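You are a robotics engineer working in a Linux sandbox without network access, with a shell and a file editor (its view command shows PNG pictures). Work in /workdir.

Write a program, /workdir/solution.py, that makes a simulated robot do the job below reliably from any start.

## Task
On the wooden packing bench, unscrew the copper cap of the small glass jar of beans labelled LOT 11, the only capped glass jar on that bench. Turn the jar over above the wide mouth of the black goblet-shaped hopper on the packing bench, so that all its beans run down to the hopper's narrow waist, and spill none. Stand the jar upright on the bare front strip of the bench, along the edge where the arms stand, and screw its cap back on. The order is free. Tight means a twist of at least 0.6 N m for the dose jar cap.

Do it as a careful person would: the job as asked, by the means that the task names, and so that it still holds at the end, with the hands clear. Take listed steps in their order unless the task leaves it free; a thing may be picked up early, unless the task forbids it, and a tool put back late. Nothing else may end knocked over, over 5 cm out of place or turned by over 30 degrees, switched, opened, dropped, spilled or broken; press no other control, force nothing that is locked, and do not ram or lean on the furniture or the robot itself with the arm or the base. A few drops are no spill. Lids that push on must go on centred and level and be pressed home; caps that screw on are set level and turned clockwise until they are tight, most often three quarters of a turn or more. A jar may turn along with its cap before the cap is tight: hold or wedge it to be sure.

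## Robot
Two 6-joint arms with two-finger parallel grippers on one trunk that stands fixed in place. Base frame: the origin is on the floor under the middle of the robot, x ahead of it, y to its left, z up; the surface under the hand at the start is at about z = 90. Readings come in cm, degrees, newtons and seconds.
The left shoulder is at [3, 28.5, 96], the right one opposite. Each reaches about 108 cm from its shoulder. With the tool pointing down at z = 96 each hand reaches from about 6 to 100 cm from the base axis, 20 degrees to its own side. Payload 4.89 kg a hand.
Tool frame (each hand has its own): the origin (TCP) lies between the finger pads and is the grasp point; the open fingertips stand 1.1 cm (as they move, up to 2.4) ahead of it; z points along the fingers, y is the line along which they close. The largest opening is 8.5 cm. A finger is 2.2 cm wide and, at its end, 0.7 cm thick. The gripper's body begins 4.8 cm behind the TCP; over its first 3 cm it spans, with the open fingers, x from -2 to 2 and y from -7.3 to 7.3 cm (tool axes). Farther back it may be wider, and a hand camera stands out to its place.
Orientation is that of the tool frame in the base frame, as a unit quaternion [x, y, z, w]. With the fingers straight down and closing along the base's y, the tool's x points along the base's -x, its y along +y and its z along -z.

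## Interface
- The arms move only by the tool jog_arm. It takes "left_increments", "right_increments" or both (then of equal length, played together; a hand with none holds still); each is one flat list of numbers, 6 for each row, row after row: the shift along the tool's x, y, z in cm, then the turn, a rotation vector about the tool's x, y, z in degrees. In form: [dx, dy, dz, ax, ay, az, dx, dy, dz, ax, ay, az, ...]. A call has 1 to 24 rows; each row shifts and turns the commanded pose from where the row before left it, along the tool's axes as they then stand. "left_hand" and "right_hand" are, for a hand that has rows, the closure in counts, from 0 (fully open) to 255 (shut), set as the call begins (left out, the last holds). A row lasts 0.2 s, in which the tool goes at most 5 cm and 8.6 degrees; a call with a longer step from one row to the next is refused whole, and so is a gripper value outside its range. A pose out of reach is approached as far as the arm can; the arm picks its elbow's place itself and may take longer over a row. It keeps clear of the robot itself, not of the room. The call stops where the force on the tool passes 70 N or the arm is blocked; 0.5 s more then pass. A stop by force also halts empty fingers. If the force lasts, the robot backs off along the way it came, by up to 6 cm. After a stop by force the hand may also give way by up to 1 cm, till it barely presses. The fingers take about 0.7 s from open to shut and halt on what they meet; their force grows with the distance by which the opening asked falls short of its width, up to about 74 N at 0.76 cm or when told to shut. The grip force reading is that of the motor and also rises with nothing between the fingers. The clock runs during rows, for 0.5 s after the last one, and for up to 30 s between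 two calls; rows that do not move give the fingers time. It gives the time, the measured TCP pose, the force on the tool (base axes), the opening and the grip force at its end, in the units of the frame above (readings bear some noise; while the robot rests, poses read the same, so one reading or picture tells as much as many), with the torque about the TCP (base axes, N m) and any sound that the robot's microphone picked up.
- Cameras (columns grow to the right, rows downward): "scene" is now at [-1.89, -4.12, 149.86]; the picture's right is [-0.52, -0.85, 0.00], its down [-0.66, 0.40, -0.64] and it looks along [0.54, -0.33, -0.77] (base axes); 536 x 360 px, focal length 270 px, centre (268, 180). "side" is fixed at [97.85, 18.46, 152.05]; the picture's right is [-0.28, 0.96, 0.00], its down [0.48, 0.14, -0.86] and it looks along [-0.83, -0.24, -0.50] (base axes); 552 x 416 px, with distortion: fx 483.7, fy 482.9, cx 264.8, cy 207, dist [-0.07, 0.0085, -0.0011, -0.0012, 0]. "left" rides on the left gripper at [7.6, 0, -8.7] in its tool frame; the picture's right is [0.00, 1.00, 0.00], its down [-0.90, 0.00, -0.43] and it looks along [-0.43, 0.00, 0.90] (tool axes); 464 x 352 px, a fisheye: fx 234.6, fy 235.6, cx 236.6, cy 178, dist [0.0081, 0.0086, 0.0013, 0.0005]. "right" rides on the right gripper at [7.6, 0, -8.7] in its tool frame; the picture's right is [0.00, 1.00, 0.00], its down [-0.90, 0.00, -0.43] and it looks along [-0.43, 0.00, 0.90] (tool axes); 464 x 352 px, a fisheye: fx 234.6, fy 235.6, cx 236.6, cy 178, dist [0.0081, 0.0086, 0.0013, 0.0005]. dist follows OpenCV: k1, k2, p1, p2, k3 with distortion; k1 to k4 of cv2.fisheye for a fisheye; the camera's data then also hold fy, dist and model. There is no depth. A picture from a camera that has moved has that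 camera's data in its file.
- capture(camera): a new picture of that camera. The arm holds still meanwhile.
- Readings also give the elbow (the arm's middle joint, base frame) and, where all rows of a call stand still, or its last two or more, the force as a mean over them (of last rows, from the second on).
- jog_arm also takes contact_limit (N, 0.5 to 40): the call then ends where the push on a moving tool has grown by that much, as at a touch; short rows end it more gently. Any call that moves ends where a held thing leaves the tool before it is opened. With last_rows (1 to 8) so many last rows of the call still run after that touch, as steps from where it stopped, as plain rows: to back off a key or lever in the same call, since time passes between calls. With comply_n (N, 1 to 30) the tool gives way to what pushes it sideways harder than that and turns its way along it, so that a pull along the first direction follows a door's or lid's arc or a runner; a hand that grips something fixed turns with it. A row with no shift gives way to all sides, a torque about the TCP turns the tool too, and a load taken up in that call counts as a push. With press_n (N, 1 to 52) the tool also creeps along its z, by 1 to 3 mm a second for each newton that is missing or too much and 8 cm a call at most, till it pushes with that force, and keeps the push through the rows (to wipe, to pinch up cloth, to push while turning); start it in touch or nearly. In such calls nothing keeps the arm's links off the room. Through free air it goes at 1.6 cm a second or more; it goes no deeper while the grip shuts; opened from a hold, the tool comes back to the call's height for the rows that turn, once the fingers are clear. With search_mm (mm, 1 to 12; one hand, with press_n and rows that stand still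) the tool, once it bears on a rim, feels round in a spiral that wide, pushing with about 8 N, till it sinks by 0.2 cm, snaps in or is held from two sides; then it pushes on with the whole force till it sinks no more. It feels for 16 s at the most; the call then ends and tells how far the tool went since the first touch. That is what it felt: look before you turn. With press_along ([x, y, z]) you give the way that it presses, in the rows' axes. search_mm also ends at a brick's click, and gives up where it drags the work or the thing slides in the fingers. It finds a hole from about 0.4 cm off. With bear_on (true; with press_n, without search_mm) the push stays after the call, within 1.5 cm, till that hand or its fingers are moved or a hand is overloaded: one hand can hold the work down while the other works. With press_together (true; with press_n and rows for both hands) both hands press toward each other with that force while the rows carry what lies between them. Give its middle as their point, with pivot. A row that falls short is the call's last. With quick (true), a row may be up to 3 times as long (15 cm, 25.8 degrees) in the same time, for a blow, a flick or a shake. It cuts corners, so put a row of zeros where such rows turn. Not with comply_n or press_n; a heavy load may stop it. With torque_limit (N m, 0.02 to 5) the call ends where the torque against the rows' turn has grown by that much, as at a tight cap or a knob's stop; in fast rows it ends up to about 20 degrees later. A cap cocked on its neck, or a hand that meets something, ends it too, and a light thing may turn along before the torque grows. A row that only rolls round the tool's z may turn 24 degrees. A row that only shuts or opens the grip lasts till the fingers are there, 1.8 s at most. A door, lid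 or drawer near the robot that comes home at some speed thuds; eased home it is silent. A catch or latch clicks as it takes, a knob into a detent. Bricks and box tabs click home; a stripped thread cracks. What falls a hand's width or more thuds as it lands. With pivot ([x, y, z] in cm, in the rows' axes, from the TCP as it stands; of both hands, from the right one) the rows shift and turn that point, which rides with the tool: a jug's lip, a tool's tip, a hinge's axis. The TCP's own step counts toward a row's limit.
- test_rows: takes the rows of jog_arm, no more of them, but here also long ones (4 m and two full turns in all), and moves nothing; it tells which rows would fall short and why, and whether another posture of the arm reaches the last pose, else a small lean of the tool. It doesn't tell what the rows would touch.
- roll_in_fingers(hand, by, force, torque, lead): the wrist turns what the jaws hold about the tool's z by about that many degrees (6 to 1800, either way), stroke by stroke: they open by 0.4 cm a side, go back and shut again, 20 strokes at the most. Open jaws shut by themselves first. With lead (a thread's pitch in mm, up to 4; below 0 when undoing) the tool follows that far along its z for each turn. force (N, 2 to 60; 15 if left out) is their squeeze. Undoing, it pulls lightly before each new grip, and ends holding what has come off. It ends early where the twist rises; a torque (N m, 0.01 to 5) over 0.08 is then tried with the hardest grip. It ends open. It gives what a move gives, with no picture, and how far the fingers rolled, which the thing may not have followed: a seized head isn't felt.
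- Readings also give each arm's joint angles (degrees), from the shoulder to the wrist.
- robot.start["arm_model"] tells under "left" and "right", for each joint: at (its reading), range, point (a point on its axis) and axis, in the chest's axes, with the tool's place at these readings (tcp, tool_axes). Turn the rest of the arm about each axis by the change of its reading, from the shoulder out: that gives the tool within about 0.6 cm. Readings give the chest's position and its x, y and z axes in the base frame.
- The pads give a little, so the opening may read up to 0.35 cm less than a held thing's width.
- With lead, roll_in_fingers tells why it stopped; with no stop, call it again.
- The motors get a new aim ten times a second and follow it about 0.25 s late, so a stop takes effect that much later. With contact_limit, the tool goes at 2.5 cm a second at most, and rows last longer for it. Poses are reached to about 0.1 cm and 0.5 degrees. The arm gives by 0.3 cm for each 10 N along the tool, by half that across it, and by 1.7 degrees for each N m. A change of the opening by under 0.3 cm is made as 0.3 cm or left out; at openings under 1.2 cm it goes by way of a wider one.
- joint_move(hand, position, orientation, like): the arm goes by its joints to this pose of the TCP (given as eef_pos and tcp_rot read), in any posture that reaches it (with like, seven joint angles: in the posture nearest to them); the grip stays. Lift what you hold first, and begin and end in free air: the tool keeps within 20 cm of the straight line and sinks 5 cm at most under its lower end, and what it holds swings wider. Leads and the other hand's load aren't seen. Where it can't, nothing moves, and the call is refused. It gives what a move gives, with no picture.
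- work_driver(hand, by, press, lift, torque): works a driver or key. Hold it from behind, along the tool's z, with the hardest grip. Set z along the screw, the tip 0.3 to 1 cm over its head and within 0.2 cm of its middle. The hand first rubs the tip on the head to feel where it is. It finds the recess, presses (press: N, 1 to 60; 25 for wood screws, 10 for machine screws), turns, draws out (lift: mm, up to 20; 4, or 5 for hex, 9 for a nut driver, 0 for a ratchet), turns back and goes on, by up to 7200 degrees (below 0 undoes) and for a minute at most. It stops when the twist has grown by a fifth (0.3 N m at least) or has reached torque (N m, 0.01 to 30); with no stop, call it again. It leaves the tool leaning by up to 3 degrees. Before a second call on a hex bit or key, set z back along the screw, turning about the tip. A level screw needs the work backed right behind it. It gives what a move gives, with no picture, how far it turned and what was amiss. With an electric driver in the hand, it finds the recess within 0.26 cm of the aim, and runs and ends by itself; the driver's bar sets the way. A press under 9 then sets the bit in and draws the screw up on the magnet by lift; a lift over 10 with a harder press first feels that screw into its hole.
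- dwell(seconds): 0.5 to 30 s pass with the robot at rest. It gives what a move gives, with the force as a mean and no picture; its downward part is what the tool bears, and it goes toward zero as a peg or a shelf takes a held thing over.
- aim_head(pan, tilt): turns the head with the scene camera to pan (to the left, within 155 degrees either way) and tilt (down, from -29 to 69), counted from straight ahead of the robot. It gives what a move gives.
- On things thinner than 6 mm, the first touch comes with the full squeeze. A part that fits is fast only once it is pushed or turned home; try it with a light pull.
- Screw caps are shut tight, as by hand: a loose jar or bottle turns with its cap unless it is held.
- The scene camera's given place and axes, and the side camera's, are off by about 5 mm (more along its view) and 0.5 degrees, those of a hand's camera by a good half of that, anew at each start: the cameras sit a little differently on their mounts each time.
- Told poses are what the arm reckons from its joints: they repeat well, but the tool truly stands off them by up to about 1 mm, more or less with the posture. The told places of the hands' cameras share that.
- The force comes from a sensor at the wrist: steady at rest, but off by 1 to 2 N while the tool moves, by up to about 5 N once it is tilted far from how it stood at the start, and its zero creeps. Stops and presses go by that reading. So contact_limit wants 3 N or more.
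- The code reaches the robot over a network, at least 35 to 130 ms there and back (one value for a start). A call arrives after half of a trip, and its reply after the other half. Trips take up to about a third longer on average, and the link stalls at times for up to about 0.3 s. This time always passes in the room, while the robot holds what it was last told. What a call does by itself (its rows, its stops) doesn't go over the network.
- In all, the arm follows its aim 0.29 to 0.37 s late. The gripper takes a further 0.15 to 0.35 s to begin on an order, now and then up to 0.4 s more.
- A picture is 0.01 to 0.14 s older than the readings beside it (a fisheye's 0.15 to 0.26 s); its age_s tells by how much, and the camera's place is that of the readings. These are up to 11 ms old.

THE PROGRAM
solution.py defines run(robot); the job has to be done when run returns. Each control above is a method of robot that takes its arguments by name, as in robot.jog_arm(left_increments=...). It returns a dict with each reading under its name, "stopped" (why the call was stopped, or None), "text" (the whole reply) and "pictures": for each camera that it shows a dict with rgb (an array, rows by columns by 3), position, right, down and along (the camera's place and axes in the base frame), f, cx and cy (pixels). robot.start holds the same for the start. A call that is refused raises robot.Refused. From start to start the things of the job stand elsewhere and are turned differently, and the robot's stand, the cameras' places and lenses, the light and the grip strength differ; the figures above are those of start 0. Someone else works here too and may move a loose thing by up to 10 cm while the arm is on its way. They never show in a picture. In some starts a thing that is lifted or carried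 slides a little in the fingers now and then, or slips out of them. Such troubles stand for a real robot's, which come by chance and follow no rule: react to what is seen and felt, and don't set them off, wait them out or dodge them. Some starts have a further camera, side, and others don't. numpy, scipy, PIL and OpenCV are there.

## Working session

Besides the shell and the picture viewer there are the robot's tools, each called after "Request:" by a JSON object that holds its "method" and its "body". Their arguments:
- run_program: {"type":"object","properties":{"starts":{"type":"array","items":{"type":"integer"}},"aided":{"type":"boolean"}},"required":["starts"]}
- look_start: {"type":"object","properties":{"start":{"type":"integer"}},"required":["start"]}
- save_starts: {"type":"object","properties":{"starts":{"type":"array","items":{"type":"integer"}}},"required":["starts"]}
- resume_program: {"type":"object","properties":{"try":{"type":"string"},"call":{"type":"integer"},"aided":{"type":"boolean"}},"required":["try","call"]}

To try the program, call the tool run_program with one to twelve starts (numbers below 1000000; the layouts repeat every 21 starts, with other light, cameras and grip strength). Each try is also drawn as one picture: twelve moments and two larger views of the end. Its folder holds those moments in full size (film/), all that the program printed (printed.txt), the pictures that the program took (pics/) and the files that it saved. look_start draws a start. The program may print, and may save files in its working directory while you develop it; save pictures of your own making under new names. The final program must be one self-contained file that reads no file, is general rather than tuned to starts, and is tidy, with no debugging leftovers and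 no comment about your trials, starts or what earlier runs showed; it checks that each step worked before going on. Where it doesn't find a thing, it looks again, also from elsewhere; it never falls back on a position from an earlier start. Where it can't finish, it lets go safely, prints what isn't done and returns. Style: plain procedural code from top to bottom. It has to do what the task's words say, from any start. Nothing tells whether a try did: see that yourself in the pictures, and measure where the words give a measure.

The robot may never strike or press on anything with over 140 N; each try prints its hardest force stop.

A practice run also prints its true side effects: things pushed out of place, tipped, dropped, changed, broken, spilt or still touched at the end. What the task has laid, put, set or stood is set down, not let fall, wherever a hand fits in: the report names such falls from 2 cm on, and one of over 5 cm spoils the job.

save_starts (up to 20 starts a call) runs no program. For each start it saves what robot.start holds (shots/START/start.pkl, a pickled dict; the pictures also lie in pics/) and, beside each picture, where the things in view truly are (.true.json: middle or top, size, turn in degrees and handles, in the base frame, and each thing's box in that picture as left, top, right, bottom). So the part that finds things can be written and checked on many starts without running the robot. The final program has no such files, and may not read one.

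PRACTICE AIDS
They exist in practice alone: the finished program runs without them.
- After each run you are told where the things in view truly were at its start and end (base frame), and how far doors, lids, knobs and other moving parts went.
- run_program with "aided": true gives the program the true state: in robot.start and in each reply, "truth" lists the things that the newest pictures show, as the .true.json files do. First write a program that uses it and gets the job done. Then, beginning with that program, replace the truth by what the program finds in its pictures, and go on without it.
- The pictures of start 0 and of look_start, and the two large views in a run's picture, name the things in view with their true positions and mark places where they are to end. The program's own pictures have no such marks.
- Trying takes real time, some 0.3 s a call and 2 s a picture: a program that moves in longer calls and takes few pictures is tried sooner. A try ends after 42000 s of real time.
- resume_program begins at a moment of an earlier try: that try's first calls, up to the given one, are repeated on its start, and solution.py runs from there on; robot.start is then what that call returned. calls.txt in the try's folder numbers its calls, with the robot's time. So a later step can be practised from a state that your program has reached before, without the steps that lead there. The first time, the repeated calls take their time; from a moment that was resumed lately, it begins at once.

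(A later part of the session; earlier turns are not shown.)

```bash
cd /workdir && ls && ls runs && cat mk.sh && wc -l src/*.py && cat lg.sh
```

```text
e1.py
e2.py
e3.py
e4.py
e5.py
e6.py
e7.py
e8.py
e9.py
ev.py
head.sh
kin.py
last.sh
lg.sh
lib.py
libp.py
m.py
mk.sh
mont.py
pics
runs
see.py
see0.py
shots
slides.py
solution.py
src
src_ctx2
start0
t1.py
t10.py
t2.py
t3.py
t4.py
t5.py
t6.py
t7.py
t8.py
t9.py
tab.py
v
vis.py
003_start3
004_start3
005_start3
006_start3
007_start0
008_start1
008_start10
008_start11
008_start2
008_start4
008_start5
008_start6
008_start7
008_start8
008_start9
009_start12
009_start13
009_start14
009_start15
009_start16
009_start17
009_start18
009_start19
009_start20
009_start24
009_start27
009_start29
010_start17
011_start0
012_start0
013_start13
013_start4
013_start5
014_start11
014_start12
014_start13
014_start14
014_start16
014_start17
014_start4
014_start5
015_start4
016_start4
017_start42
017_start43
017_start44
017_start45
017_start46
017_start47
017_start48
017_start49
017_start50
017_start51
018_start43
018_start44
018_start46
018_start47
018_start52
018_start53
018_start54
018_start55
019_start64
019_start65
019_start67
019_start68
019_start73
019_start74
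019_start75
019_start76
020_start57
020_start58
020_start59
020_start60
020_start61
020_start62
021_start65
021_start85
021_start88
021_start89
021_start94
021_start95
021_start96
021_start97
022_start106
022_start109
022_start110
022_start116
022_start96
#!/bin/bash
# mk.sh final | truth | watch
cd /workdir; cat src/a_head.py src/b_move.py src/c_see.py src/d_job.py > solution.py
case $1 in truth) sed 's/@TRUTH@/True/' src/z_dev.py >> solution.py;; watch) sed 's/@TRUTH@/False/' src/z_dev.py >> solution.py;; esac
python3 -m pyflakes solution.py 2>/dev/null; python3 -c "import solution"
   53 src/a_head.py
   98 src/b_move.py
  183 src/c_see.py
  381 src/d_job.py
   16 src/z_data.py
   77 src/z_dev.py
   38 src/z_faults.py
  846 total
#!/bin/bash
# lg.sh run from to
awk -v a=$2 -v b=$3 '{ if ($1+0>0) n=$1+0; if (n>=a && n<=b) print }' /workdir/runs/$1/log.txt | sed 's/| hop[^S]*//; s/; the commanded.*//; s/stopped in //; s/the force on the tool changed by as much as was asked/touch/' | if [ "$4" = j ]; then sed 's/| cap [^S]*//'; elif [ "$4" = c ]; then sed 's/| jar [^|]*//'; else cat; fi | cut -c1-250
```

```bash
cd /workdir && cat src/a_head.py src/b_move.py
```

```text
"""Empty the dose jar into the hopper, stand it on the bench's front strip and cap it again.

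The left hand holds the jar from the side. The right hand works the cap from above and lays it
on the bench during the pour. Lengths are in cm, angles in degrees, places in the base frame.
"""
import cv2
import numpy as np
from scipy.spatial.transform import Rotation

UP = np.array([0.0, 0.0, 1.0])
BENCH = 90.0
LEFT_BASE, RIGHT_BASE = np.array([6.0, 42.0]), np.array([6.0, -42.0])
RIGHT_PARK = np.array([36.0, -52.0, 122.0])

JAR_RADIUS, JAR_HEIGHT = 2.7, 7.5
CAP_RADIUS, CAP_HEIGHT = 3.1, 1.4
HOPPER_RADIUS, HOPPER_RIM = 6.0, BENCH + 15.0
CAP_ON_JAR = BENCH + 7.1            # height of the cap's middle when it is tight
CAP_ON_BENCH = BENCH + CAP_HEIGHT / 2
THREAD_PITCH = 0.4
LOOSE_CAP = CAP_ON_JAR + THREAD_PITCH
TIGHT = 1.0                         # N m, with a margin over the 0.6 that is asked for
MOST_SLIDE = 2.2                    # a jar that slides farther in the fingers is gripped anew before the pour
LEAST_TURN = 150.0                  # a cap that jams sooner than this is cocked

JAR_GRIP = BENCH + 3.4              # height of the left TCP on the standing jar
JAR_PITCH = 17.0                    # the left hand slopes down so that its body clears the bench
RIM_GRIP = BENCH + 7.8              # height of the right TCP on the open jar's rim
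OVER_CAP = 1.35                     # the right TCP holds the cap so far above its middle
CLEAR = HOPPER_RIM + 9.0            # a hand at this height passes over everything
CAP_REST = np.array([11.5, 0.0])    # where the cap is laid, from the jar's spot
OPEN, AJAR, SHUT = 0, 30, 255
STROKE = 90.0
STROKE_LEAD = THREAD_PITCH * STROKE / 360

# The pour: roll and pitch of the hand, its height over the hopper's rim, how far the jar's mouth
# stays short of the hopper's axis, and the turn per row.
POUR_READY = [(0, JAR_PITCH, 10.0, 2.5, 6), (30, 22, 10.0, 2.5, 6), (45, 25, 7.5, 2.5, 6)]
POUR = [(80, 25, 5.8, 2.0, 2.5), (100, 25, 5.8, 1.5, 2.5), (120, 25, 6.0, 1.0, 2.5),
        (140, 22, 6.5, 0.5, 2.5), (162, 15, 8.5, 0.0, 5), (162, 0, 10.5, 0.0, 5)]
POUR_BACK = [(140, 20, 10.0, 0.0, 8), (70, 20, 10.0, 1.0, 8), (0, JAR_PITCH, 10.0, 2.0, 8)]

readings = {}


class Unfinished(Exception):
    """The job cannot go on."""


class Slipped(Unfinished):
    """What a hand held has left its fingers."""


# ---------------------------------------------------------------- moving

def at(place, height):
    return np.array([place[0], place[1], height], float)


def apart(a, b):
    return np.hypot(a[0] - b[0], a[1] - b[1])


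def toward(heading):
    return np.array([np.cos(np.radians(heading)), np.sin(np.radians(heading)), 0.0])


def from_above(heading):
    """Tool axes with the fingers down and the camera standing out along the heading."""
    x = toward(heading)
    return np.column_stack([x, np.cross(-UP, x), -UP])


def from_side(heading, pitch=JAR_PITCH, roll=0.0):
    """Tool axes with the fingers along the heading, sloping down by pitch, the camera on top."""
    return from_above(heading) @ Rotation.from_euler("YZ", [90 - pitch, -roll], degrees=True).as_matrix()


def pose(hand):
    return np.array(readings[hand + "_eef_pos"]), Rotation.from_quat(readings[hand + "_tcp_rot"]).as_matrix()


def holds(hand, radius):
    return abs(readings[hand + "_gripper_width"] - 2 * radius + 0.1) < 0.4


def play(robot, hand, rows, closure=None, **limits):
    """Run the rows; tell whether one of the limits ended them early."""
    grip = {} if closure is None else {hand + "_hand": closure}
    for first in range(0, len(rows), 24):
        increments = {hand + "_increments": np.ravel(rows[first:first + 24]).tolist()}
        readings.update(robot.jog_arm(**increments, **grip, **limits))
        stop = readings["stopped"]
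        if stop and "left the tool" in stop:
            raise Slipped(f"the {hand} hand lost what it held")
        if stop and not limits:
            raise Unfinished(f"the {hand} arm was stopped: {stop}")
        if stop:
            return True
    return False


def rows_through(hand, way):
    """Rows along straight lines through the way's (place, axes, cm per row, degrees per row)."""
    rows = []
    place, axes = pose(hand)
    for next_place, next_axes, step, turn in way:
        shift = next_place - place
        twist = Rotation.from_matrix(axes.T @ next_axes).as_rotvec(degrees=True)
        count = int(max(np.linalg.norm(shift) / step, np.linalg.norm(twist) / turn)) + 1
        for _ in range(count):
            rows.append(np.r_[axes.T @ shift, twist] / count)
            axes = axes @ Rotation.from_rotvec(twist / count, degrees=True).as_matrix()
        place = next_place
    return rows


def move(robot, hand, place, axes=None, step=3.0, closure=None):
    axes = pose(hand)[1] if axes is None else axes
    play(robot, hand, rows_through(hand, [(place, axes, step, 8.0)]), closure)
    if np.linalg.norm(pose(hand)[0] - place) > 1.0:
        raise Unfinished(f"the {hand} hand cannot reach {np.round(place)}")


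def rise(robot, hand, height, step=3.0):
    """Go straight up till the hand is at least at the height."""
    if pose(hand)[0][2] < height - 0.3:
        move(robot, hand, at(pose(hand)[0], height), step=step)


def feel(robot, hand, place, step=0.25):
    """Go slowly toward the place; tell whether the hand met something on the way."""
    return play(robot, hand, rows_through(hand, [(place, pose(hand)[1], step, 8.0)]), contact_limit=4.0)


def grip(robot, hand, closure):
    play(robot, hand, [np.zeros(6)], closure)


def twist(robot, degrees, per_row, **limits):
    """Roll the right hand along the cap's thread, clockwise from above if positive."""
    count = int(np.ceil(abs(degrees) / per_row))
    row = np.array([0, 0, THREAD_PITCH / 360, 0, 0, 1]) * degrees / count
    return play(robot, "right", [row] * count, **limits)


def park_right(robot):
    rise(robot, "right", RIGHT_PARK[2], step=4.5)
    move(robot, "right", RIGHT_PARK, from_above(-90), step=4.5, closure=OPEN)
```

```bash
cd /workdir && cat src/d_job.py
```

```text
# ---------------------------------------------------------------- finding the things

def side_heading(place):
    """The heading from which the left arm reaches a place with its wrist clear of its shoulder."""
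    dx, dy = place[:2] - LEFT_BASE
    return np.degrees(np.arctan2(dy, dx)) + np.interp(np.hypot(dx, dy), [35, 50], [42, 20])


def top_heading(place):
    """A heading of the right hand's camera that leaves the wrist half a stroke to either side."""
    dx, dy = place[:2] - RIGHT_BASE
    return np.degrees(np.arctan2(dy, dx)) - 66.0


def work_heading(spot):
    """The middle of the right hand's strokes on the jar, with its camera away from the left hand."""
    return min(side_heading(spot), top_heading(spot))


def locate_hopper(robot, places):
    """Look down with the right hand for the bench's front edge and the hopper, then park it."""
    for lookout in ([46, -20, 128], [54, -30, 132], [38, -34, 132], [54, -12, 132]):
        move(robot, "right", np.array(lookout, float), from_above(180), step=4.5, closure=OPEN)
        picture = look(robot, "right")
        edge = places.get("edge") or find_edge(picture)
        hopper = None if edge is None else find_hopper(picture, [edge + 18, -10], [16, 45])
        if hopper is not None:
            places.update(edge=edge, hopper=hopper)
            park_right(robot)
            return
    raise Unfinished("the hopper was not found")


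def locate_jar(robot, places):
    """Look down with the left hand for the copper cap."""
    for ahead, y, height in ((17, 10, 126), (25, 0, 124), (22, 24, 126), (12, -15, 130)):
        move(robot, "left", np.array([places["edge"] + ahead, y, height]), from_above(180), step=4.5, closure=OPEN)
        jar = find_capped_jar(look(robot, "left"), [places["edge"] + 16, y], [13, 25])
        if jar is not None:
            places["jar"] = jar
            return
    raise Unfinished("the jar was not found")


def locate_cap(robot, places, guess):
    """Look down with the right hand for the cap near the guess; tell whether it is on the jar."""
    for shift in ([0, 0, 3], [4, 0, 12], [0, -8, 15], [0, 8, 15]):
        lookout = at(guess, HOPPER_RIM) + shift
        rise(robot, "right", lookout[2])
        move(robot, "right", lookout, from_above(top_heading(lookout) + 20), closure=OPEN)
        picture = look(robot, "right")
        places["cap"] = find_cap(picture, at(guess, CAP_ON_BENCH), [15, 15])
        if places["cap"] is not None:
            return False
        if find_cap(picture, at(places["spot"], LOOSE_CAP), [2, 2]) is not None:
            return True
    raise Unfinished("the cap was not found")


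def choose_spot(places):
    """A spot for the jar on the front strip, with room to turn a hand beside the hopper and the laid cap."""
    x, y = places["edge"] + 10.0, max(8.0, places["hopper"][1] + 19.5)
    cap = places.get("cap")
    if cap is not None and cap[0] < x + 10.2 and abs(cap[1] - y) < 12:
        y = cap[1] + 12
    return np.array([x, y])


# ---------------------------------------------------------------- handling the jar

def turn_left_wrist_over(robot, jar):
    """Change to the posture in which the left hand can lie low over the bench and roll far."""
    heading = side_heading(jar)
    readings.update(robot.joint_move(
        hand="left", position=(at(jar, CLEAR + 6) - 10 * toward(heading)).tolist(),
        orientation=Rotation.from_matrix(from_side(heading, 35)).as_quat().tolist(),
        like=[20, 0, 0, 130, 20, -90, 0]))
    if readings["stopped"]:
        raise Unfinished(f"the left arm was stopped: {readings['stopped']}")


def free_heading(jar, hopper):
    """The side heading, turned as far as it takes for the hand to pass the hopper."""
    headings = side_heading(jar) - np.arange(0, 50, 5)
    room = [min(apart(hopper, at(jar, 0) - back * toward(h)) for back in range(5, 30, 2)) for h in headings]
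    return headings[np.minimum(room, HOPPER_RADIUS + 8.5).argmax()]


def take_jar(robot, jar, hopper, find):
    """Grip the standing jar from the side, looking for it from above and again from close by."""
    for back, aside, height in ((10, 0, 5), (12, 0, 7), (6, 6, 13), (4, -6, 13), (10, 0, 9)):
        heading = side_heading(jar)
        lookout = at(jar, HOPPER_RIM + height) - back * toward(heading) + aside * toward(heading + 90)
        grip(robot, "left", OPEN)
        rise(robot, "left", lookout[2])
        move(robot, "left", lookout, from_side(heading, 35))
        seen = find(look(robot, "left"), jar, [13, 13])
        if seen is None:
            continue
        jar = seen
        axes = from_side(free_heading(jar, hopper))
        move(robot, "left", at(jar, HOPPER_RIM + 3) - 8 * axes[:, 2], axes)
        if feel(robot, "left", at(jar, JAR_GRIP) - 8 * axes[:, 2], step=0.7):
            continue
        seen = find(look(robot, "left"), jar, [3, 3])
        if seen is None or apart(seen, jar) > 2.5:
            continue
        jar = seen
        move(robot, "left", at(jar, JAR_GRIP) - 7 * axes[:, 2], axes)
        move(robot, "left", at(jar, JAR_GRIP), axes, step=1.5)
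        grip(robot, "left", SHUT)
        if holds("left", JAR_RADIUS):
            return
    raise Unfinished("the jar could not be found and gripped")


def stand_jar(robot, spot):
    """Carry the jar to the spot, lower it till it stands and grip it anew at the usual height."""
    rise(robot, "left", JAR_GRIP + 2, step=1.0)
    move(robot, "left", at(spot, pose("left")[0][2]), from_side(side_heading(spot)), step=2.5)
    if pose("left")[0][2] > JAR_GRIP + 6:
        move(robot, "left", at(spot, JAR_GRIP + 6))
    landed = feel(robot, "left", at(spot, JAR_GRIP - 2.5))
    if not holds("left", JAR_RADIUS):
        raise Slipped("the left hand lost the jar")
    if not landed:
        raise Unfinished("the jar did not meet the bench")
    grip(robot, "left", AJAR)
    move(robot, "left", at(spot, JAR_GRIP))
    grip(robot, "left", SHUT)


def centre(robot, place, height, heading, radius):
    """Shut the right hand twice, crosswise, on a round thing, which slides it under the hand's axis.

    Tell whether it was there. The hand stays shut, its camera half a stroke right of the heading.
    """
    move(robot, "right", at(place, height + 3), from_above(heading + STROKE / 2), closure=OPEN)
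    if feel(robot, "right", at(place, height), step=0.5):
        return False
    grip(robot, "right", SHUT)
    if not holds("right", radius):
        return False
    grip(robot, "right", OPEN)
    move(robot, "right", at(place, height), from_above(heading - STROKE / 2))
    grip(robot, "right", SHUT)
    return holds("right", radius)


def clamp_jar(robot, places, capped):
    """Stand the jar on a free spot, centre it under the right hand and clamp it there with the left."""
    spot = places["spot"] = choose_spot(places)
    height, radius = (CAP_ON_JAR + OVER_CAP, CAP_RADIUS) if capped else (RIM_GRIP, JAR_RADIUS)
    for _ in range(4):
        park_right(robot)
        if not holds("left", JAR_RADIUS):
            take_jar(robot, places["jar"], places["hopper"], find_capped_jar if capped else find_open_jar)
        try:
            stand_jar(robot, spot)
        except Slipped as slip:
            print(f"Trying again: {slip}.")
            places["jar"] = pose("left")[0]
            grip(robot, "left", OPEN)
            continue
        places["jar"] = spot
        move(robot, "right", at(spot, CLEAR), from_above(work_heading(spot)), step=4.5, closure=OPEN)
        grip(robot, "left", AJAR)
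        centred = centre(robot, spot, height, work_heading(spot), radius)
        grip(robot, "right", AJAR if centred else OPEN)
        if centred:
            grip(robot, "left", SHUT)
            if holds("left", JAR_RADIUS):
                return
    raise Unfinished("the jar could not be clamped on the bench")


def pour_rows(hopper, stages):
    """Rows for the left hand that keep the jar's mouth over the hopper while it rolls to the left."""
    heading = side_heading(hopper)
    jar_axis = from_side(heading).T @ UP
    way = []
    for roll, pitch, height, short, turn in stages:
        axes = from_side(heading, pitch, roll)
        mouth = at(hopper, 0) - short * toward(heading + 90)
        place = mouth - (BENCH + JAR_HEIGHT - JAR_GRIP) * axes @ jar_axis
        way.append((at(place, HOPPER_RIM + height), axes, 2.5, turn))
    return rows_through("left", way)


def pour(robot, hopper, trust_hopper):
    """Turn the jar over above the hopper and back, unless it slides in the fingers or the hopper is not there."""
    least_level = bean_level(look(robot, "left"), *pose("left")) - MOST_SLIDE
    rise(robot, "left", HOPPER_RIM + POUR_READY[0][2], step=2.0)
    if bean_level(look(robot, "left"), *pose("left")) < least_level:
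        return
    play(robot, "left", pour_rows(hopper, POUR_READY))
    picture = look(robot, "left")
    seen = find_hopper(picture, hopper, [4, 4])
    if seen is not None and apart(seen, hopper) < 2.5:
        hopper, trust_hopper = (hopper + seen) / 2, True
    if not trust_hopper or bean_level(picture, *pose("left")) < least_level:
        play(robot, "left", pour_rows(hopper, POUR_READY[::-1]))
        return
    play(robot, "left", pour_rows(hopper, POUR_READY[-1:] + POUR))
    readings.update(robot.dwell(seconds=1.0))
    play(robot, "left", pour_rows(hopper, POUR_BACK))


# ---------------------------------------------------------------- handling the cap

def lower_cap(robot, place, height):
    """Lower the cap till it bears on something near the height."""
    landed = feel(robot, "right", at(place, height + OVER_CAP - 2.5))
    if not holds("right", CAP_RADIUS):
        raise Slipped("the right hand lost the cap")
    if not landed:
        raise Unfinished("the cap met nothing to rest on")


def lay_cap(robot, spot):
    """Carry the cap from over the jar to its rest and lay it down."""
    rest = spot + CAP_REST
    rise(robot, "right", LOOSE_CAP + OVER_CAP + 1.8)
    move(robot, "right", at(rest, pose("right")[0][2]), from_above(top_heading(rest) + 20), step=2.5)
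    move(robot, "right", at(rest, CAP_ON_BENCH + OVER_CAP + 1.5))
    lower_cap(robot, rest, CAP_ON_BENCH)


def pick_cap(robot, cap):
    """Grip the cap that lies on the bench; tell whether it was there."""
    rise(robot, "right", HOPPER_RIM + 3)
    move(robot, "right", at(cap, HOPPER_RIM + 3))
    return centre(robot, cap, CAP_ON_BENCH + OVER_CAP, top_heading(cap), CAP_RADIUS)


def seat_cap(robot, spot):
    """Set the cap on the jar; tell whether it went over the neck instead of stopping on the rim."""
    rise(robot, "right", LOOSE_CAP + OVER_CAP + 2.2, step=2.0)
    move(robot, "right", at(spot, pose("right")[0][2]), from_above(work_heading(spot) + STROKE / 2), step=2.5)
    lower_cap(robot, spot, LOOSE_CAP)
    return pose("right")[0][2] < LOOSE_CAP + OVER_CAP + 0.4


def start_stroke(robot, spot, height, roll):
    """Ease the grip, roll the hand to the start of a stroke and grip the cap on the jar anew."""
    grip(robot, "right", AJAR)
    move(robot, "right", at(spot, height + OVER_CAP), from_above(work_heading(spot) + roll))
    grip(robot, "right", SHUT)
    if not holds("right", CAP_RADIUS):
        raise Slipped("the right hand lost the cap")


def unscrew(robot, spot):
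    """Turn the cap back stroke by stroke till it lifts off freely."""
    for stroke in range(8):
        start_stroke(robot, spot, min(CAP_ON_JAR + stroke * STROKE_LEAD, LOOSE_CAP), -STROKE / 2)
        twist(robot, -STROKE, 11 if stroke else 7)
        if stroke >= 3 and not feel(robot, "right", pose("right")[0] + 1.8 * UP, step=0.3):
            return
    raise Unfinished("the cap does not come off")


def screw_tight(robot, spot):
    """Press the cap on lightly and turn it; tell whether it ran down its thread and then held the twist."""
    for stroke in range(7):
        start_stroke(robot, spot, max(LOOSE_CAP - stroke * STROKE_LEAD, CAP_ON_JAR), STROKE / 2)
        if stroke == 0:
            lower_cap(robot, spot, LOOSE_CAP)
        start = pose("right")[1]
        if not twist(robot, STROKE, 6, torque_limit=0.3):
            continue
        rolled = Rotation.from_matrix(start.T @ pose("right")[1]).as_rotvec(degrees=True)[2]
        if stroke * STROKE + rolled < LEAST_TURN:
            return False
        for _ in np.arange(rolled, STROKE + 6, 4):
            twist(robot, 4, 2)
            if readings["right_torque"][2] >= TIGHT:
                return True
    return False


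# ---------------------------------------------------------------- the job

def open_jar(robot, places):
    """Unscrew the cap and lay it on the bench."""
    for attempt in range(3):
        clamp_jar(robot, places, capped=True)
        spot = places["spot"]
        try:
            if attempt:
                screw_tight(robot, spot)    # a cap that fell back on the neck may bind if turned back at once
            unscrew(robot, spot)
            lay_cap(robot, spot)
        except Slipped as slip:
            print(f"Trying again: {slip}.")
        grip(robot, "right", OPEN)
        if not locate_cap(robot, places, pose("right")[0]):
            return
    raise Unfinished("the cap stays on the jar")


def empty_jar(robot, places):
    """Pour till the jar, clamped on the strip again, shows no beans; tell whether it came to that."""
    for attempt in range(6):
        park_right(robot)
        locate_hopper(robot, places)
        try:
            pour(robot, places["hopper"], trust_hopper=attempt > 1)
        except Slipped as slip:
            print(f"Trying again: {slip}.")
            places["jar"] = pose("left")[0]
            grip(robot, "left", OPEN)
        clamp_jar(robot, places, capped=False)
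        rise(robot, "right", HOPPER_RIM + 3)
        if not beans_left(look(robot, "left"), places["spot"]):
            return True
    return False


def close_jar(robot, places):
    """Fetch the cap, set it on the jar and screw it tight; one that sits badly goes back to the bench first."""
    guess = places["cap"]
    for attempt in range(4):
        on_jar = locate_cap(robot, places, guess)
        if attempt or on_jar or apart(choose_spot(places), places["spot"]) > 1.5:
            clamp_jar(robot, places, capped=on_jar)
        spot = places["spot"]
        try:
            if on_jar or pick_cap(robot, places["cap"]):
                if on_jar or seat_cap(robot, spot):
                    if screw_tight(robot, spot):
                        grip(robot, "right", OPEN)
                        return
                    unscrew(robot, spot)
                lay_cap(robot, spot)
        except Slipped as slip:
            print(f"Trying again: {slip}.")
        grip(robot, "right", OPEN)
        guess = pose("right")[0]
    raise Unfinished("the cap does not go on tight")


def let_go(robot, places):
    """Set down what the hands still hold, open them and draw them clear."""
    if holds("right", CAP_RADIUS):
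        feel(robot, "right", at(pose("right")[0], CAP_ON_BENCH + OVER_CAP))
    grip(robot, "right", OPEN)
    park_right(robot)
    if holds("left", JAR_RADIUS) and pose("left")[0][2] > JAR_GRIP + 0.5:
        stand_jar(robot, places["spot"])
    grip(robot, "left", OPEN)
    move(robot, "left", pose("left")[0] - 7 * pose("left")[1][:, 2])
    rise(robot, "left", CLEAR)


def run(robot):
    readings.update(robot.start)
    places = {}
    to_do = ["unscrew the cap", "empty the jar", "stand the jar on the strip", "screw the cap on"]
    try:
        locate_hopper(robot, places)
        locate_jar(robot, places)
        turn_left_wrist_over(robot, places["jar"])
        open_jar(robot, places)
        to_do.remove("unscrew the cap")
        if empty_jar(robot, places):
            to_do.remove("empty the jar")
        to_do.remove("stand the jar on the strip")
        close_jar(robot, places)
        to_do.remove("screw the cap on")
    except (Unfinished, robot.Refused) as trouble:
        print(f"Stopped early: {trouble}.")
    try:
        let_go(robot, places)
        if not to_do and find_capped_jar(look(robot, "left"), places["spot"], [2, 2]) is None:
            to_do.append("confirm that the capped jar stands on its spot")
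    except (Unfinished, robot.Refused) as trouble:
        to_do.append(f"clear the hands ({trouble})")
    print(f"Not done: {', '.join(to_do)}." if to_do else "Done.")
```

```bash
cd /workdir && cat src/c_see.py; cat src/z_dev.py src/z_faults.py
```

```text
# ---------------------------------------------------------------- seeing

ANGLES = np.linspace(0, 2 * np.pi, 48, endpoint=False)
RING = np.column_stack([np.cos(ANGLES), np.sin(ANGLES), np.zeros_like(ANGLES)])


def look(robot, hand):
    return robot.capture(camera=hand)["pictures"][hand]


def project(picture, points):
    """Pixels of base frame points in a hand camera's fisheye picture."""
    ray = points - np.array(picture["position"])
    x, y, z = (ray @ picture[axis] for axis in ("right", "down", "along"))
    off_axis = np.hypot(x, y) + 1e-9
    angle = np.arctan2(off_axis, z)
    scale = angle * np.polyval([*picture["dist"][::-1], 1.0], angle ** 2) / off_axis
    return np.stack([picture["cx"] + picture["f"] * scale * x, picture["cy"] + picture["fy"] * scale * y], -1)


def in_view(picture, pixels):
    """Which pixels lie in the picture and are not covered by the camera's own hand."""
    height, width = picture["rgb"].shape[:2]
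    u, v = pixels[..., 0], pixels[..., 1]
    aside, below = np.abs(u - picture["cx"]), v - picture["cy"]
    inside = (u > 2) & (u < width - 3) & (v > 2) & (v < height - 3) & (np.hypot(aside, below) < 255)
    return inside & ((below < 30) | ((aside < 70) & (below < 135)) | ((aside > 125) & (below < 70)))


def sample(image, pixels):
    u, v = np.moveaxis(np.rint(pixels).astype(int), -1, 0)
    return image[np.clip(v, 0, image.shape[0] - 1), np.clip(u, 0, image.shape[1] - 1)]


def share(picture, image, points, weights=1.0):
    """The mean of an image over the visible ones of each row of points; too few of them count as zero."""
    pixels = project(picture, points)
    weights = np.broadcast_to(weights, pixels.shape[:-1])
    seen = weights * in_view(picture, pixels)
    return (sample(image, pixels) * seen).sum(-1) / np.maximum(seen.sum(-1), 0.5 * weights.sum(-1) + 1e-9)


def tones(picture, blur):
    """Brightness, redness and yellowness as logarithms, counted from those of the bench's wood."""
    red, green, blue = cv2.split(np.log(cv2.GaussianBlur(picture["rgb"].astype(np.float32), (0, 0), blur) + 15))
    image = cv2.merge([(red + green + blue) / 3, red - green, green - blue])
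    warm = image[(image[..., 1] > 0.08) & (image[..., 2] > 0.15) & (image[..., 0] > np.median(image[..., 0]))]
    return image - np.median(warm, axis=0) if len(warm) else image


def darkness(picture, level):
    """From 0 to 1 for the pixels that are darker than the wood by more than the level."""
    return np.clip((-tones(picture, 1.0)[..., 0] - level) / 0.5, 0, 1)


def slopes(picture, blur):
    image = tones(picture, blur) * np.float32([1.0, 2.5, 1.2]) * blur
    return cv2.Sobel(image, -1, 1, 0, scale=0.125), cv2.Sobel(image, -1, 0, 1, scale=0.125)


def ring(centres, radius, height=0.0):
    return centres[:, None] + radius * RING + height * UP


def near_side(picture, points):
    """Which points of rings lie on the side of an upright wall that faces the camera."""
    return ((np.array(picture["position"]) - points) * RING).sum(-1) > 0


def outline(picture, slope, points, weights=1.0, faint=0.03):
    """How much of each ring of points runs along edges in the picture, from 0 to 1."""
    pixels = project(picture, points)
    run = np.roll(pixels, 1, axis=1) - np.roll(pixels, -1, axis=1)
    run /= np.linalg.norm(run, axis=-1, keepdims=True) + 1e-9
    du, dv = sample(slope[0], pixels), sample(slope[1], pixels)
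    across = np.linalg.norm(du * run[..., 1:] - dv * run[..., :1], axis=-1)
    along = np.linalg.norm(du * run[..., :1] + dv * run[..., 1:], axis=-1)
    edge = np.maximum(across - along, 0)
    weights = np.broadcast_to(weights, edge.shape)
    seen = weights * in_view(picture, pixels)
    return (edge / (edge + faint) * seen).sum(-1) / np.maximum(seen.sum(-1), 0.5 * weights.sum(-1) + 1e-9)


def grid(middle, reach, step):
    x, y = (np.arange(-round(r / step), round(r / step) + 1) * step for r in reach)
    return middle + np.stack(np.meshgrid(x, y, 0.0), -1).reshape(-1, 3)


def best_place(picture, rate, guess, reach, least):
    """The place within reach of the guess that rate likes best, or None if it rates under least."""
    pixel = np.linalg.norm(guess - picture["position"]) / picture["f"]
    for blur, step in ((2.0, 3 * pixel), (1.2, 0.7 * pixel)):
        places = grid(guess, reach, step)
        ratings = rate(places, slopes(picture, blur))
        guess, reach = places[ratings.argmax()], [2 * step, 2 * step]
    return guess if ratings.max() >= least else None


def find_edge(picture):
    """The x of the bench's front edge: where the dark floor gives way to light wood."""
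    xs, ys = np.arange(10.0, 60.0, 0.25), np.arange(-45.0, 20.0, 2.0)
    pixels = project(picture, np.stack(np.meshgrid(xs, ys, BENCH, indexing="ij"), -1)[:, :, 0])
    light, seen = sample(tones(picture, 1.0)[..., 0], pixels), in_view(picture, pixels)
    rises = ((light[6:] - light[:-6] > 0.4) & (light[6:] > -0.5) & seen[6:] & seen[:-6]).mean(axis=1)
    if rises.max() < 0.35:
        return None
    return float(np.median(xs[3:-3][rises > 0.7 * rises.max()]))


def find_hopper(picture, guess, reach):
    """The middle of a round rim of the hopper's size and height that is black all over inside."""
    black = darkness(picture, 1.0)

    def rate(places, slope):
        inside = share(picture, black, np.hstack([ring(places, r) for r in (2.5, HOPPER_RADIUS - 0.8)]))
        outside = share(picture, 1 - black, ring(places, HOPPER_RADIUS + 0.8))
        return outline(picture, slope, ring(places, HOPPER_RADIUS), faint=0.1) * inside ** 2 * outside ** 0.5

    return best_place(picture, rate, at(guess, HOPPER_RIM), reach, 0.24)


def find_cap(picture, guess, reach):
    """The middle of a disc of the cap's size, at the guess's height, whose side is copper."""
    tone = tones(picture, 0.8)
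    copper = np.clip(np.minimum(tone[..., 1] - 0.05, tone[..., 2] + 0.05) / 0.1, 0, 1)

    def rate(places, slope):
        top, foot = ring(places, CAP_RADIUS - 0.08, CAP_HEIGHT / 2), ring(places, CAP_RADIUS, -CAP_HEIGHT / 2)
        near = near_side(picture, ring(places, 0))
        edges = (2 * outline(picture, slope, top) + outline(picture, slope, foot, near)) / 3
        band = share(picture, copper, ring(places, CAP_RADIUS - 0.2, 0.2), near)
        around = share(picture, copper, np.where(near[..., None], foot, top) + 0.8 * RING)
        return edges * band * (1 - around)

    return best_place(picture, rate, guess, reach, 0.42)


def find_capped_jar(picture, guess, reach):
    return find_cap(picture, at(guess, CAP_ON_JAR), reach)


def jar_contour(picture, places, radius):
    """The outer contour of upright jars: the near edge of the foot, both sides and the far edge of the rim."""
    to_camera = np.array(picture["position"]) - places
    facing = np.arctan2(to_camera[:, 1], to_camera[:, 0])[:, None]
    side = np.arccos(np.minimum(radius / np.hypot(to_camera[:, 0], to_camera[:, 1]), 1))[:, None]
    arc, wall = np.linspace(-1, 1, 12), np.linspace(0.07, 0.93, 12)
    angles = facing + np.hstack([side * arc, side + 0 * wall, np.pi + (np.pi - side) * arc, -side + 0 * wall])
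    heights = JAR_HEIGHT * np.r_[0 * arc, wall, 1 + 0 * arc, 1 - wall]
    return places[:, None] + np.stack([radius * np.cos(angles), radius * np.sin(angles), heights + 0 * angles], -1)


def find_open_jar(picture, guess, reach):
    """The foot of a contour that is a shade darker than the wood beside it; beans in it add to the rating."""
    light, dark = tones(picture, 0.8)[..., 0], darkness(picture, 0.6)

    def rate(places, slope):
        wall, beside = (project(picture, jar_contour(picture, places, JAR_RADIUS + out)) for out in (-0.2, 0.35))
        on_wood = in_view(picture, beside) & (sample(light, beside) > -0.5)
        shade = on_wood * np.clip((sample(light, beside) - sample(light, wall)) / 0.2, -1, 1)
        foot, one_side, rim, other_side = np.maximum(shade.reshape(-1, 4, 12).mean(-1), 0).T
        contour = 0.6 * np.sqrt(one_side * other_side) + 0.25 * foot + 0.15 * rim
        from_aside = apart(places.T, picture["position"]) > 2 * JAR_RADIUS
        return contour * from_aside * (1 + 0.3 * share(picture, dark, ring(places, 1.4, 1.5)))

    return best_place(picture, rate, at(guess, BENCH), reach, 0.55)


def beans_left(picture, jar):
    """Whether anything dark lies on the floor of the standing jar."""
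    floor = grid(at(jar, BENCH + 0.8), [2, 2], 0.1)
    return share(picture, darkness(picture, 0.8), floor[apart(floor.T, jar) < 2.0]) > 0.008


def bean_level(picture, place, axes):
    """How high the beans seem to reach, from the left hand's pose; it drops as the jar slides down in the fingers."""
    upright = axes @ from_side(0).T
    far_wall = np.array([(JAR_RADIUS - 0.3) * toward(heading) for heading in range(-30, 31, 5)])
    heights = np.arange(-9.0, 3.0, 0.1)
    points = place + (far_wall + heights[:, None, None] * UP) @ upright.T
    dark = share(picture, darkness(picture, 0.6), points) > 0.5
    top_of_pile = np.flatnonzero(np.convolve(dark, np.ones(12), "valid") == 12)
    return heights[top_of_pile.max(initial=0) + 11]


# ======== practice-only wrapper
import pickle, sys, traceback
np.set_printoptions(precision=2, suppress=True, linewidth=200)
USE_TRUTH = @TRUTH@
K = {}; N = [0]; LAST = {}
_print = print
def log(*a):
    with open('log.txt', 'a') as f: f.write(' '.join(str(x) for x in a) + '\n')
def print(*a): log('PRINT', *a); _print(*a)
def learn(r):
    for t in r.get('truth', []) or []:
        if t['name'] in ('single dose jar', 'dose jar cap', 'spare hopper', 'bench edge'): K[t['name']] = t
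def state():
    out = ''
    for n, h in (('single dose jar', 'left'), ('dose jar cap', 'right')):
        p, R = pose(h)
        if n in K:
            t = K[n]; d = R.T @ (np.array(t['centre']) - p)
            out += ' | %s %s y%s t%s' % (n[-3:], t['centre'], t['yaw'], t['tilt']) + (' rel %s' % d if np.linalg.norm(d) < 8 else '')
        out += ' w%.2f' % readings[h + '_gripper_width']
    return out + (' | hop %s' % K['spare hopper']['centre'][:2] if 'spare hopper' in K else '')
def caller():
    f = sys._getframe(2); names = []
    while f and f.f_code.co_name != 'run':
        if f.f_code.co_name not in ('play', 'w'): names.append(f.f_code.co_name)
        f = f.f_back
    return '<'.join(names)
class Spy:
    def __init__(s, r): s.r = r; s.n = 0
    def __getattr__(s, name):
        a = getattr(s.r, name)
        if name in ('start', 'Refused'): return a
        def w(**kw):
            r = a(**kw); learn(r); s.n += 1
            if name != 'capture':
                readings.update(r)
                h = 'left' if 'left_increments' in kw or kw.get('hand') == 'left' else 'right'
                log(s.n, 't%.1f' % r['t'], caller(), h[0], pose(h)[0], 'F', r[h + '_force'], 'Tz', r[h + '_torque'][2], state(), 'STOP ' + r['stopped'][:110] if r['stopped'] else '')
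            return r
        return w
def truth_of(name, a):
    C = lambda n: np.array(K[n]['centre']) if n in K else None
    if name == 'find_edge': return K['bench edge']['top'][0] - 11.5 if 'bench edge' in K else None
    if name == 'find_hopper': return C('spare hopper')
    if name == 'find_cap': return C('dose jar cap')
    if name in ('find_capped_jar', 'find_open_jar'): return C('single dose jar')
def watch(name):
    f = globals()[name]
    def w(picture, *a):
        if LAST.get('in'): return f(picture, *a)
        LAST['in'] = True
        try: got = f(picture, *a)
        finally: LAST['in'] = False
        true = truth_of(name, a) if K else None
        N[0] += 1; who = sys._getframe(1).f_code.co_name
        pickle.dump(dict(pic=picture, K=dict(K), args=a, left=pose('left'), right=pose('right')), open('s%02d_%s_%s.pkl' % (N[0], who, name), 'wb'))
        err = None if got is None or true is None else (np.atleast_1d(got)[:2] - np.atleast_1d(true)[:2])
        log('  SEE', N[0], who, name, got, 'err', err, 'score %.2f' % getattr(best_place, 'last', [0])[0])
        if (USE_TRUTH and False) and true is not None: return true if name == 'find_edge' else (true if name == 'find_cap' else true[:2]) + np.r_[RNG.uniform(-.5, .5, 2), 0][:3 if name == 'find_cap' else 2]
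        return got
    globals()[name] = w
RNG = np.random.default_rng()
_bp = best_place
def best_place(picture, rate, guess, reach, least):
    top = [0]
    def rate2(places, slope):
        r = rate(places, slope); top[:] = r.max(), places[r.argmax()]; return r
    out = _bp(picture, rate2, guess, reach, least); best_place.last = tuple(top); return out
for _n in ('find_edge', 'find_hopper', 'find_cap', 'find_capped_jar', 'find_open_jar', 'beans_left'):
    if _n in globals(): watch(_n)
_run = run
def run(robot):
    learn(robot.start)
    try: _run(Spy(robot))
    except Exception as e: log(traceback.format_exc()); _print('EXC', repr(e))


# ======== practice-only faults
SCEN = {(43.0, -13.2): 'lift', (40.9, -19.3): 'carry', (43.8, -3.5): 'early', (37.0, -0.7): 'offseat', (49.6, -24.0): 'near', (39.0, -13.1): 'lift', (44.0, -15.4): 'falloff', (41.2, -22.1): 'fullslip'}
def scen(name):
    if SCEN.get(tuple(K['spare hopper']['centre'][:2])) == name and name not in LAST:
        LAST[name] = 1; log('PRINT FAULT', name); return True
def drop(robot, hand):
    grip(robot, hand, OPEN); raise Slipped('forced')
_lay, _seat, _rise, _lower, _level = lay_cap, seat_cap, rise, lower_cap, bean_level
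def lay_cap(robot, spot):
    if scen('lift'): drop(robot, 'right')
    if scen('carry'): move(robot, 'right', pose('right')[0] + [6.5, 1, 0]); drop(robot, 'right')
    _lay(robot, spot)
def seat_cap(robot, spot):
    if scen('back'): rise(robot, 'right', 93.5); move(robot, 'right', at(spot + [10.3, -3], 93.5)); drop(robot, 'right')
    if scen('near'): rise(robot, 'right', 93.0); move(robot, 'right', pose('right')[0], from_above(0)); move(robot, 'right', at(spot + [7.5, 2], 93)); drop(robot, 'right')
    if scen('falloff'):
        _seat(robot, spot); drop(robot, 'right')
    return _seat(robot, spot)
def lower_cap(robot, place, height):
    if height > 95 and scen('offseat'):
        place = (at(place, 0) + [0.8, 0.6, 0])[:2]; move(robot, 'right', at(place, pose('right')[0][2]))
    _lower(robot, place, height)
def rise(robot, hand, height, step=3.0):
    if hand == 'left' and height == HOPPER_RIM + POUR_READY[0][2]:
        if scen('slide') or scen('slide45'):
            grip(robot, 'left', AJAR); move(robot, 'left', pose('left')[0] + 4.4 * UP); grip(robot, 'left', SHUT); LAST['blind'] = 'slide45' in LAST
        if scen('fullslip'): _rise(robot, 'left', 96); drop(robot, 'left')
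    _rise(robot, hand, height, step)
def bean_level(*a):
    l = _level(*a); log('  LEVEL %.1f' % l)
    return 0 if LAST.pop('blind', 0) else l
_screw = screw_tight
def screw_tight(robot, spot):
    if scen('early'):
        start_stroke(robot, spot, LOOSE_CAP, STROKE / 2); lower_cap(robot, spot, LOOSE_CAP); twist(robot, 40, 6); return False
    return _screw(robot, spot)
```

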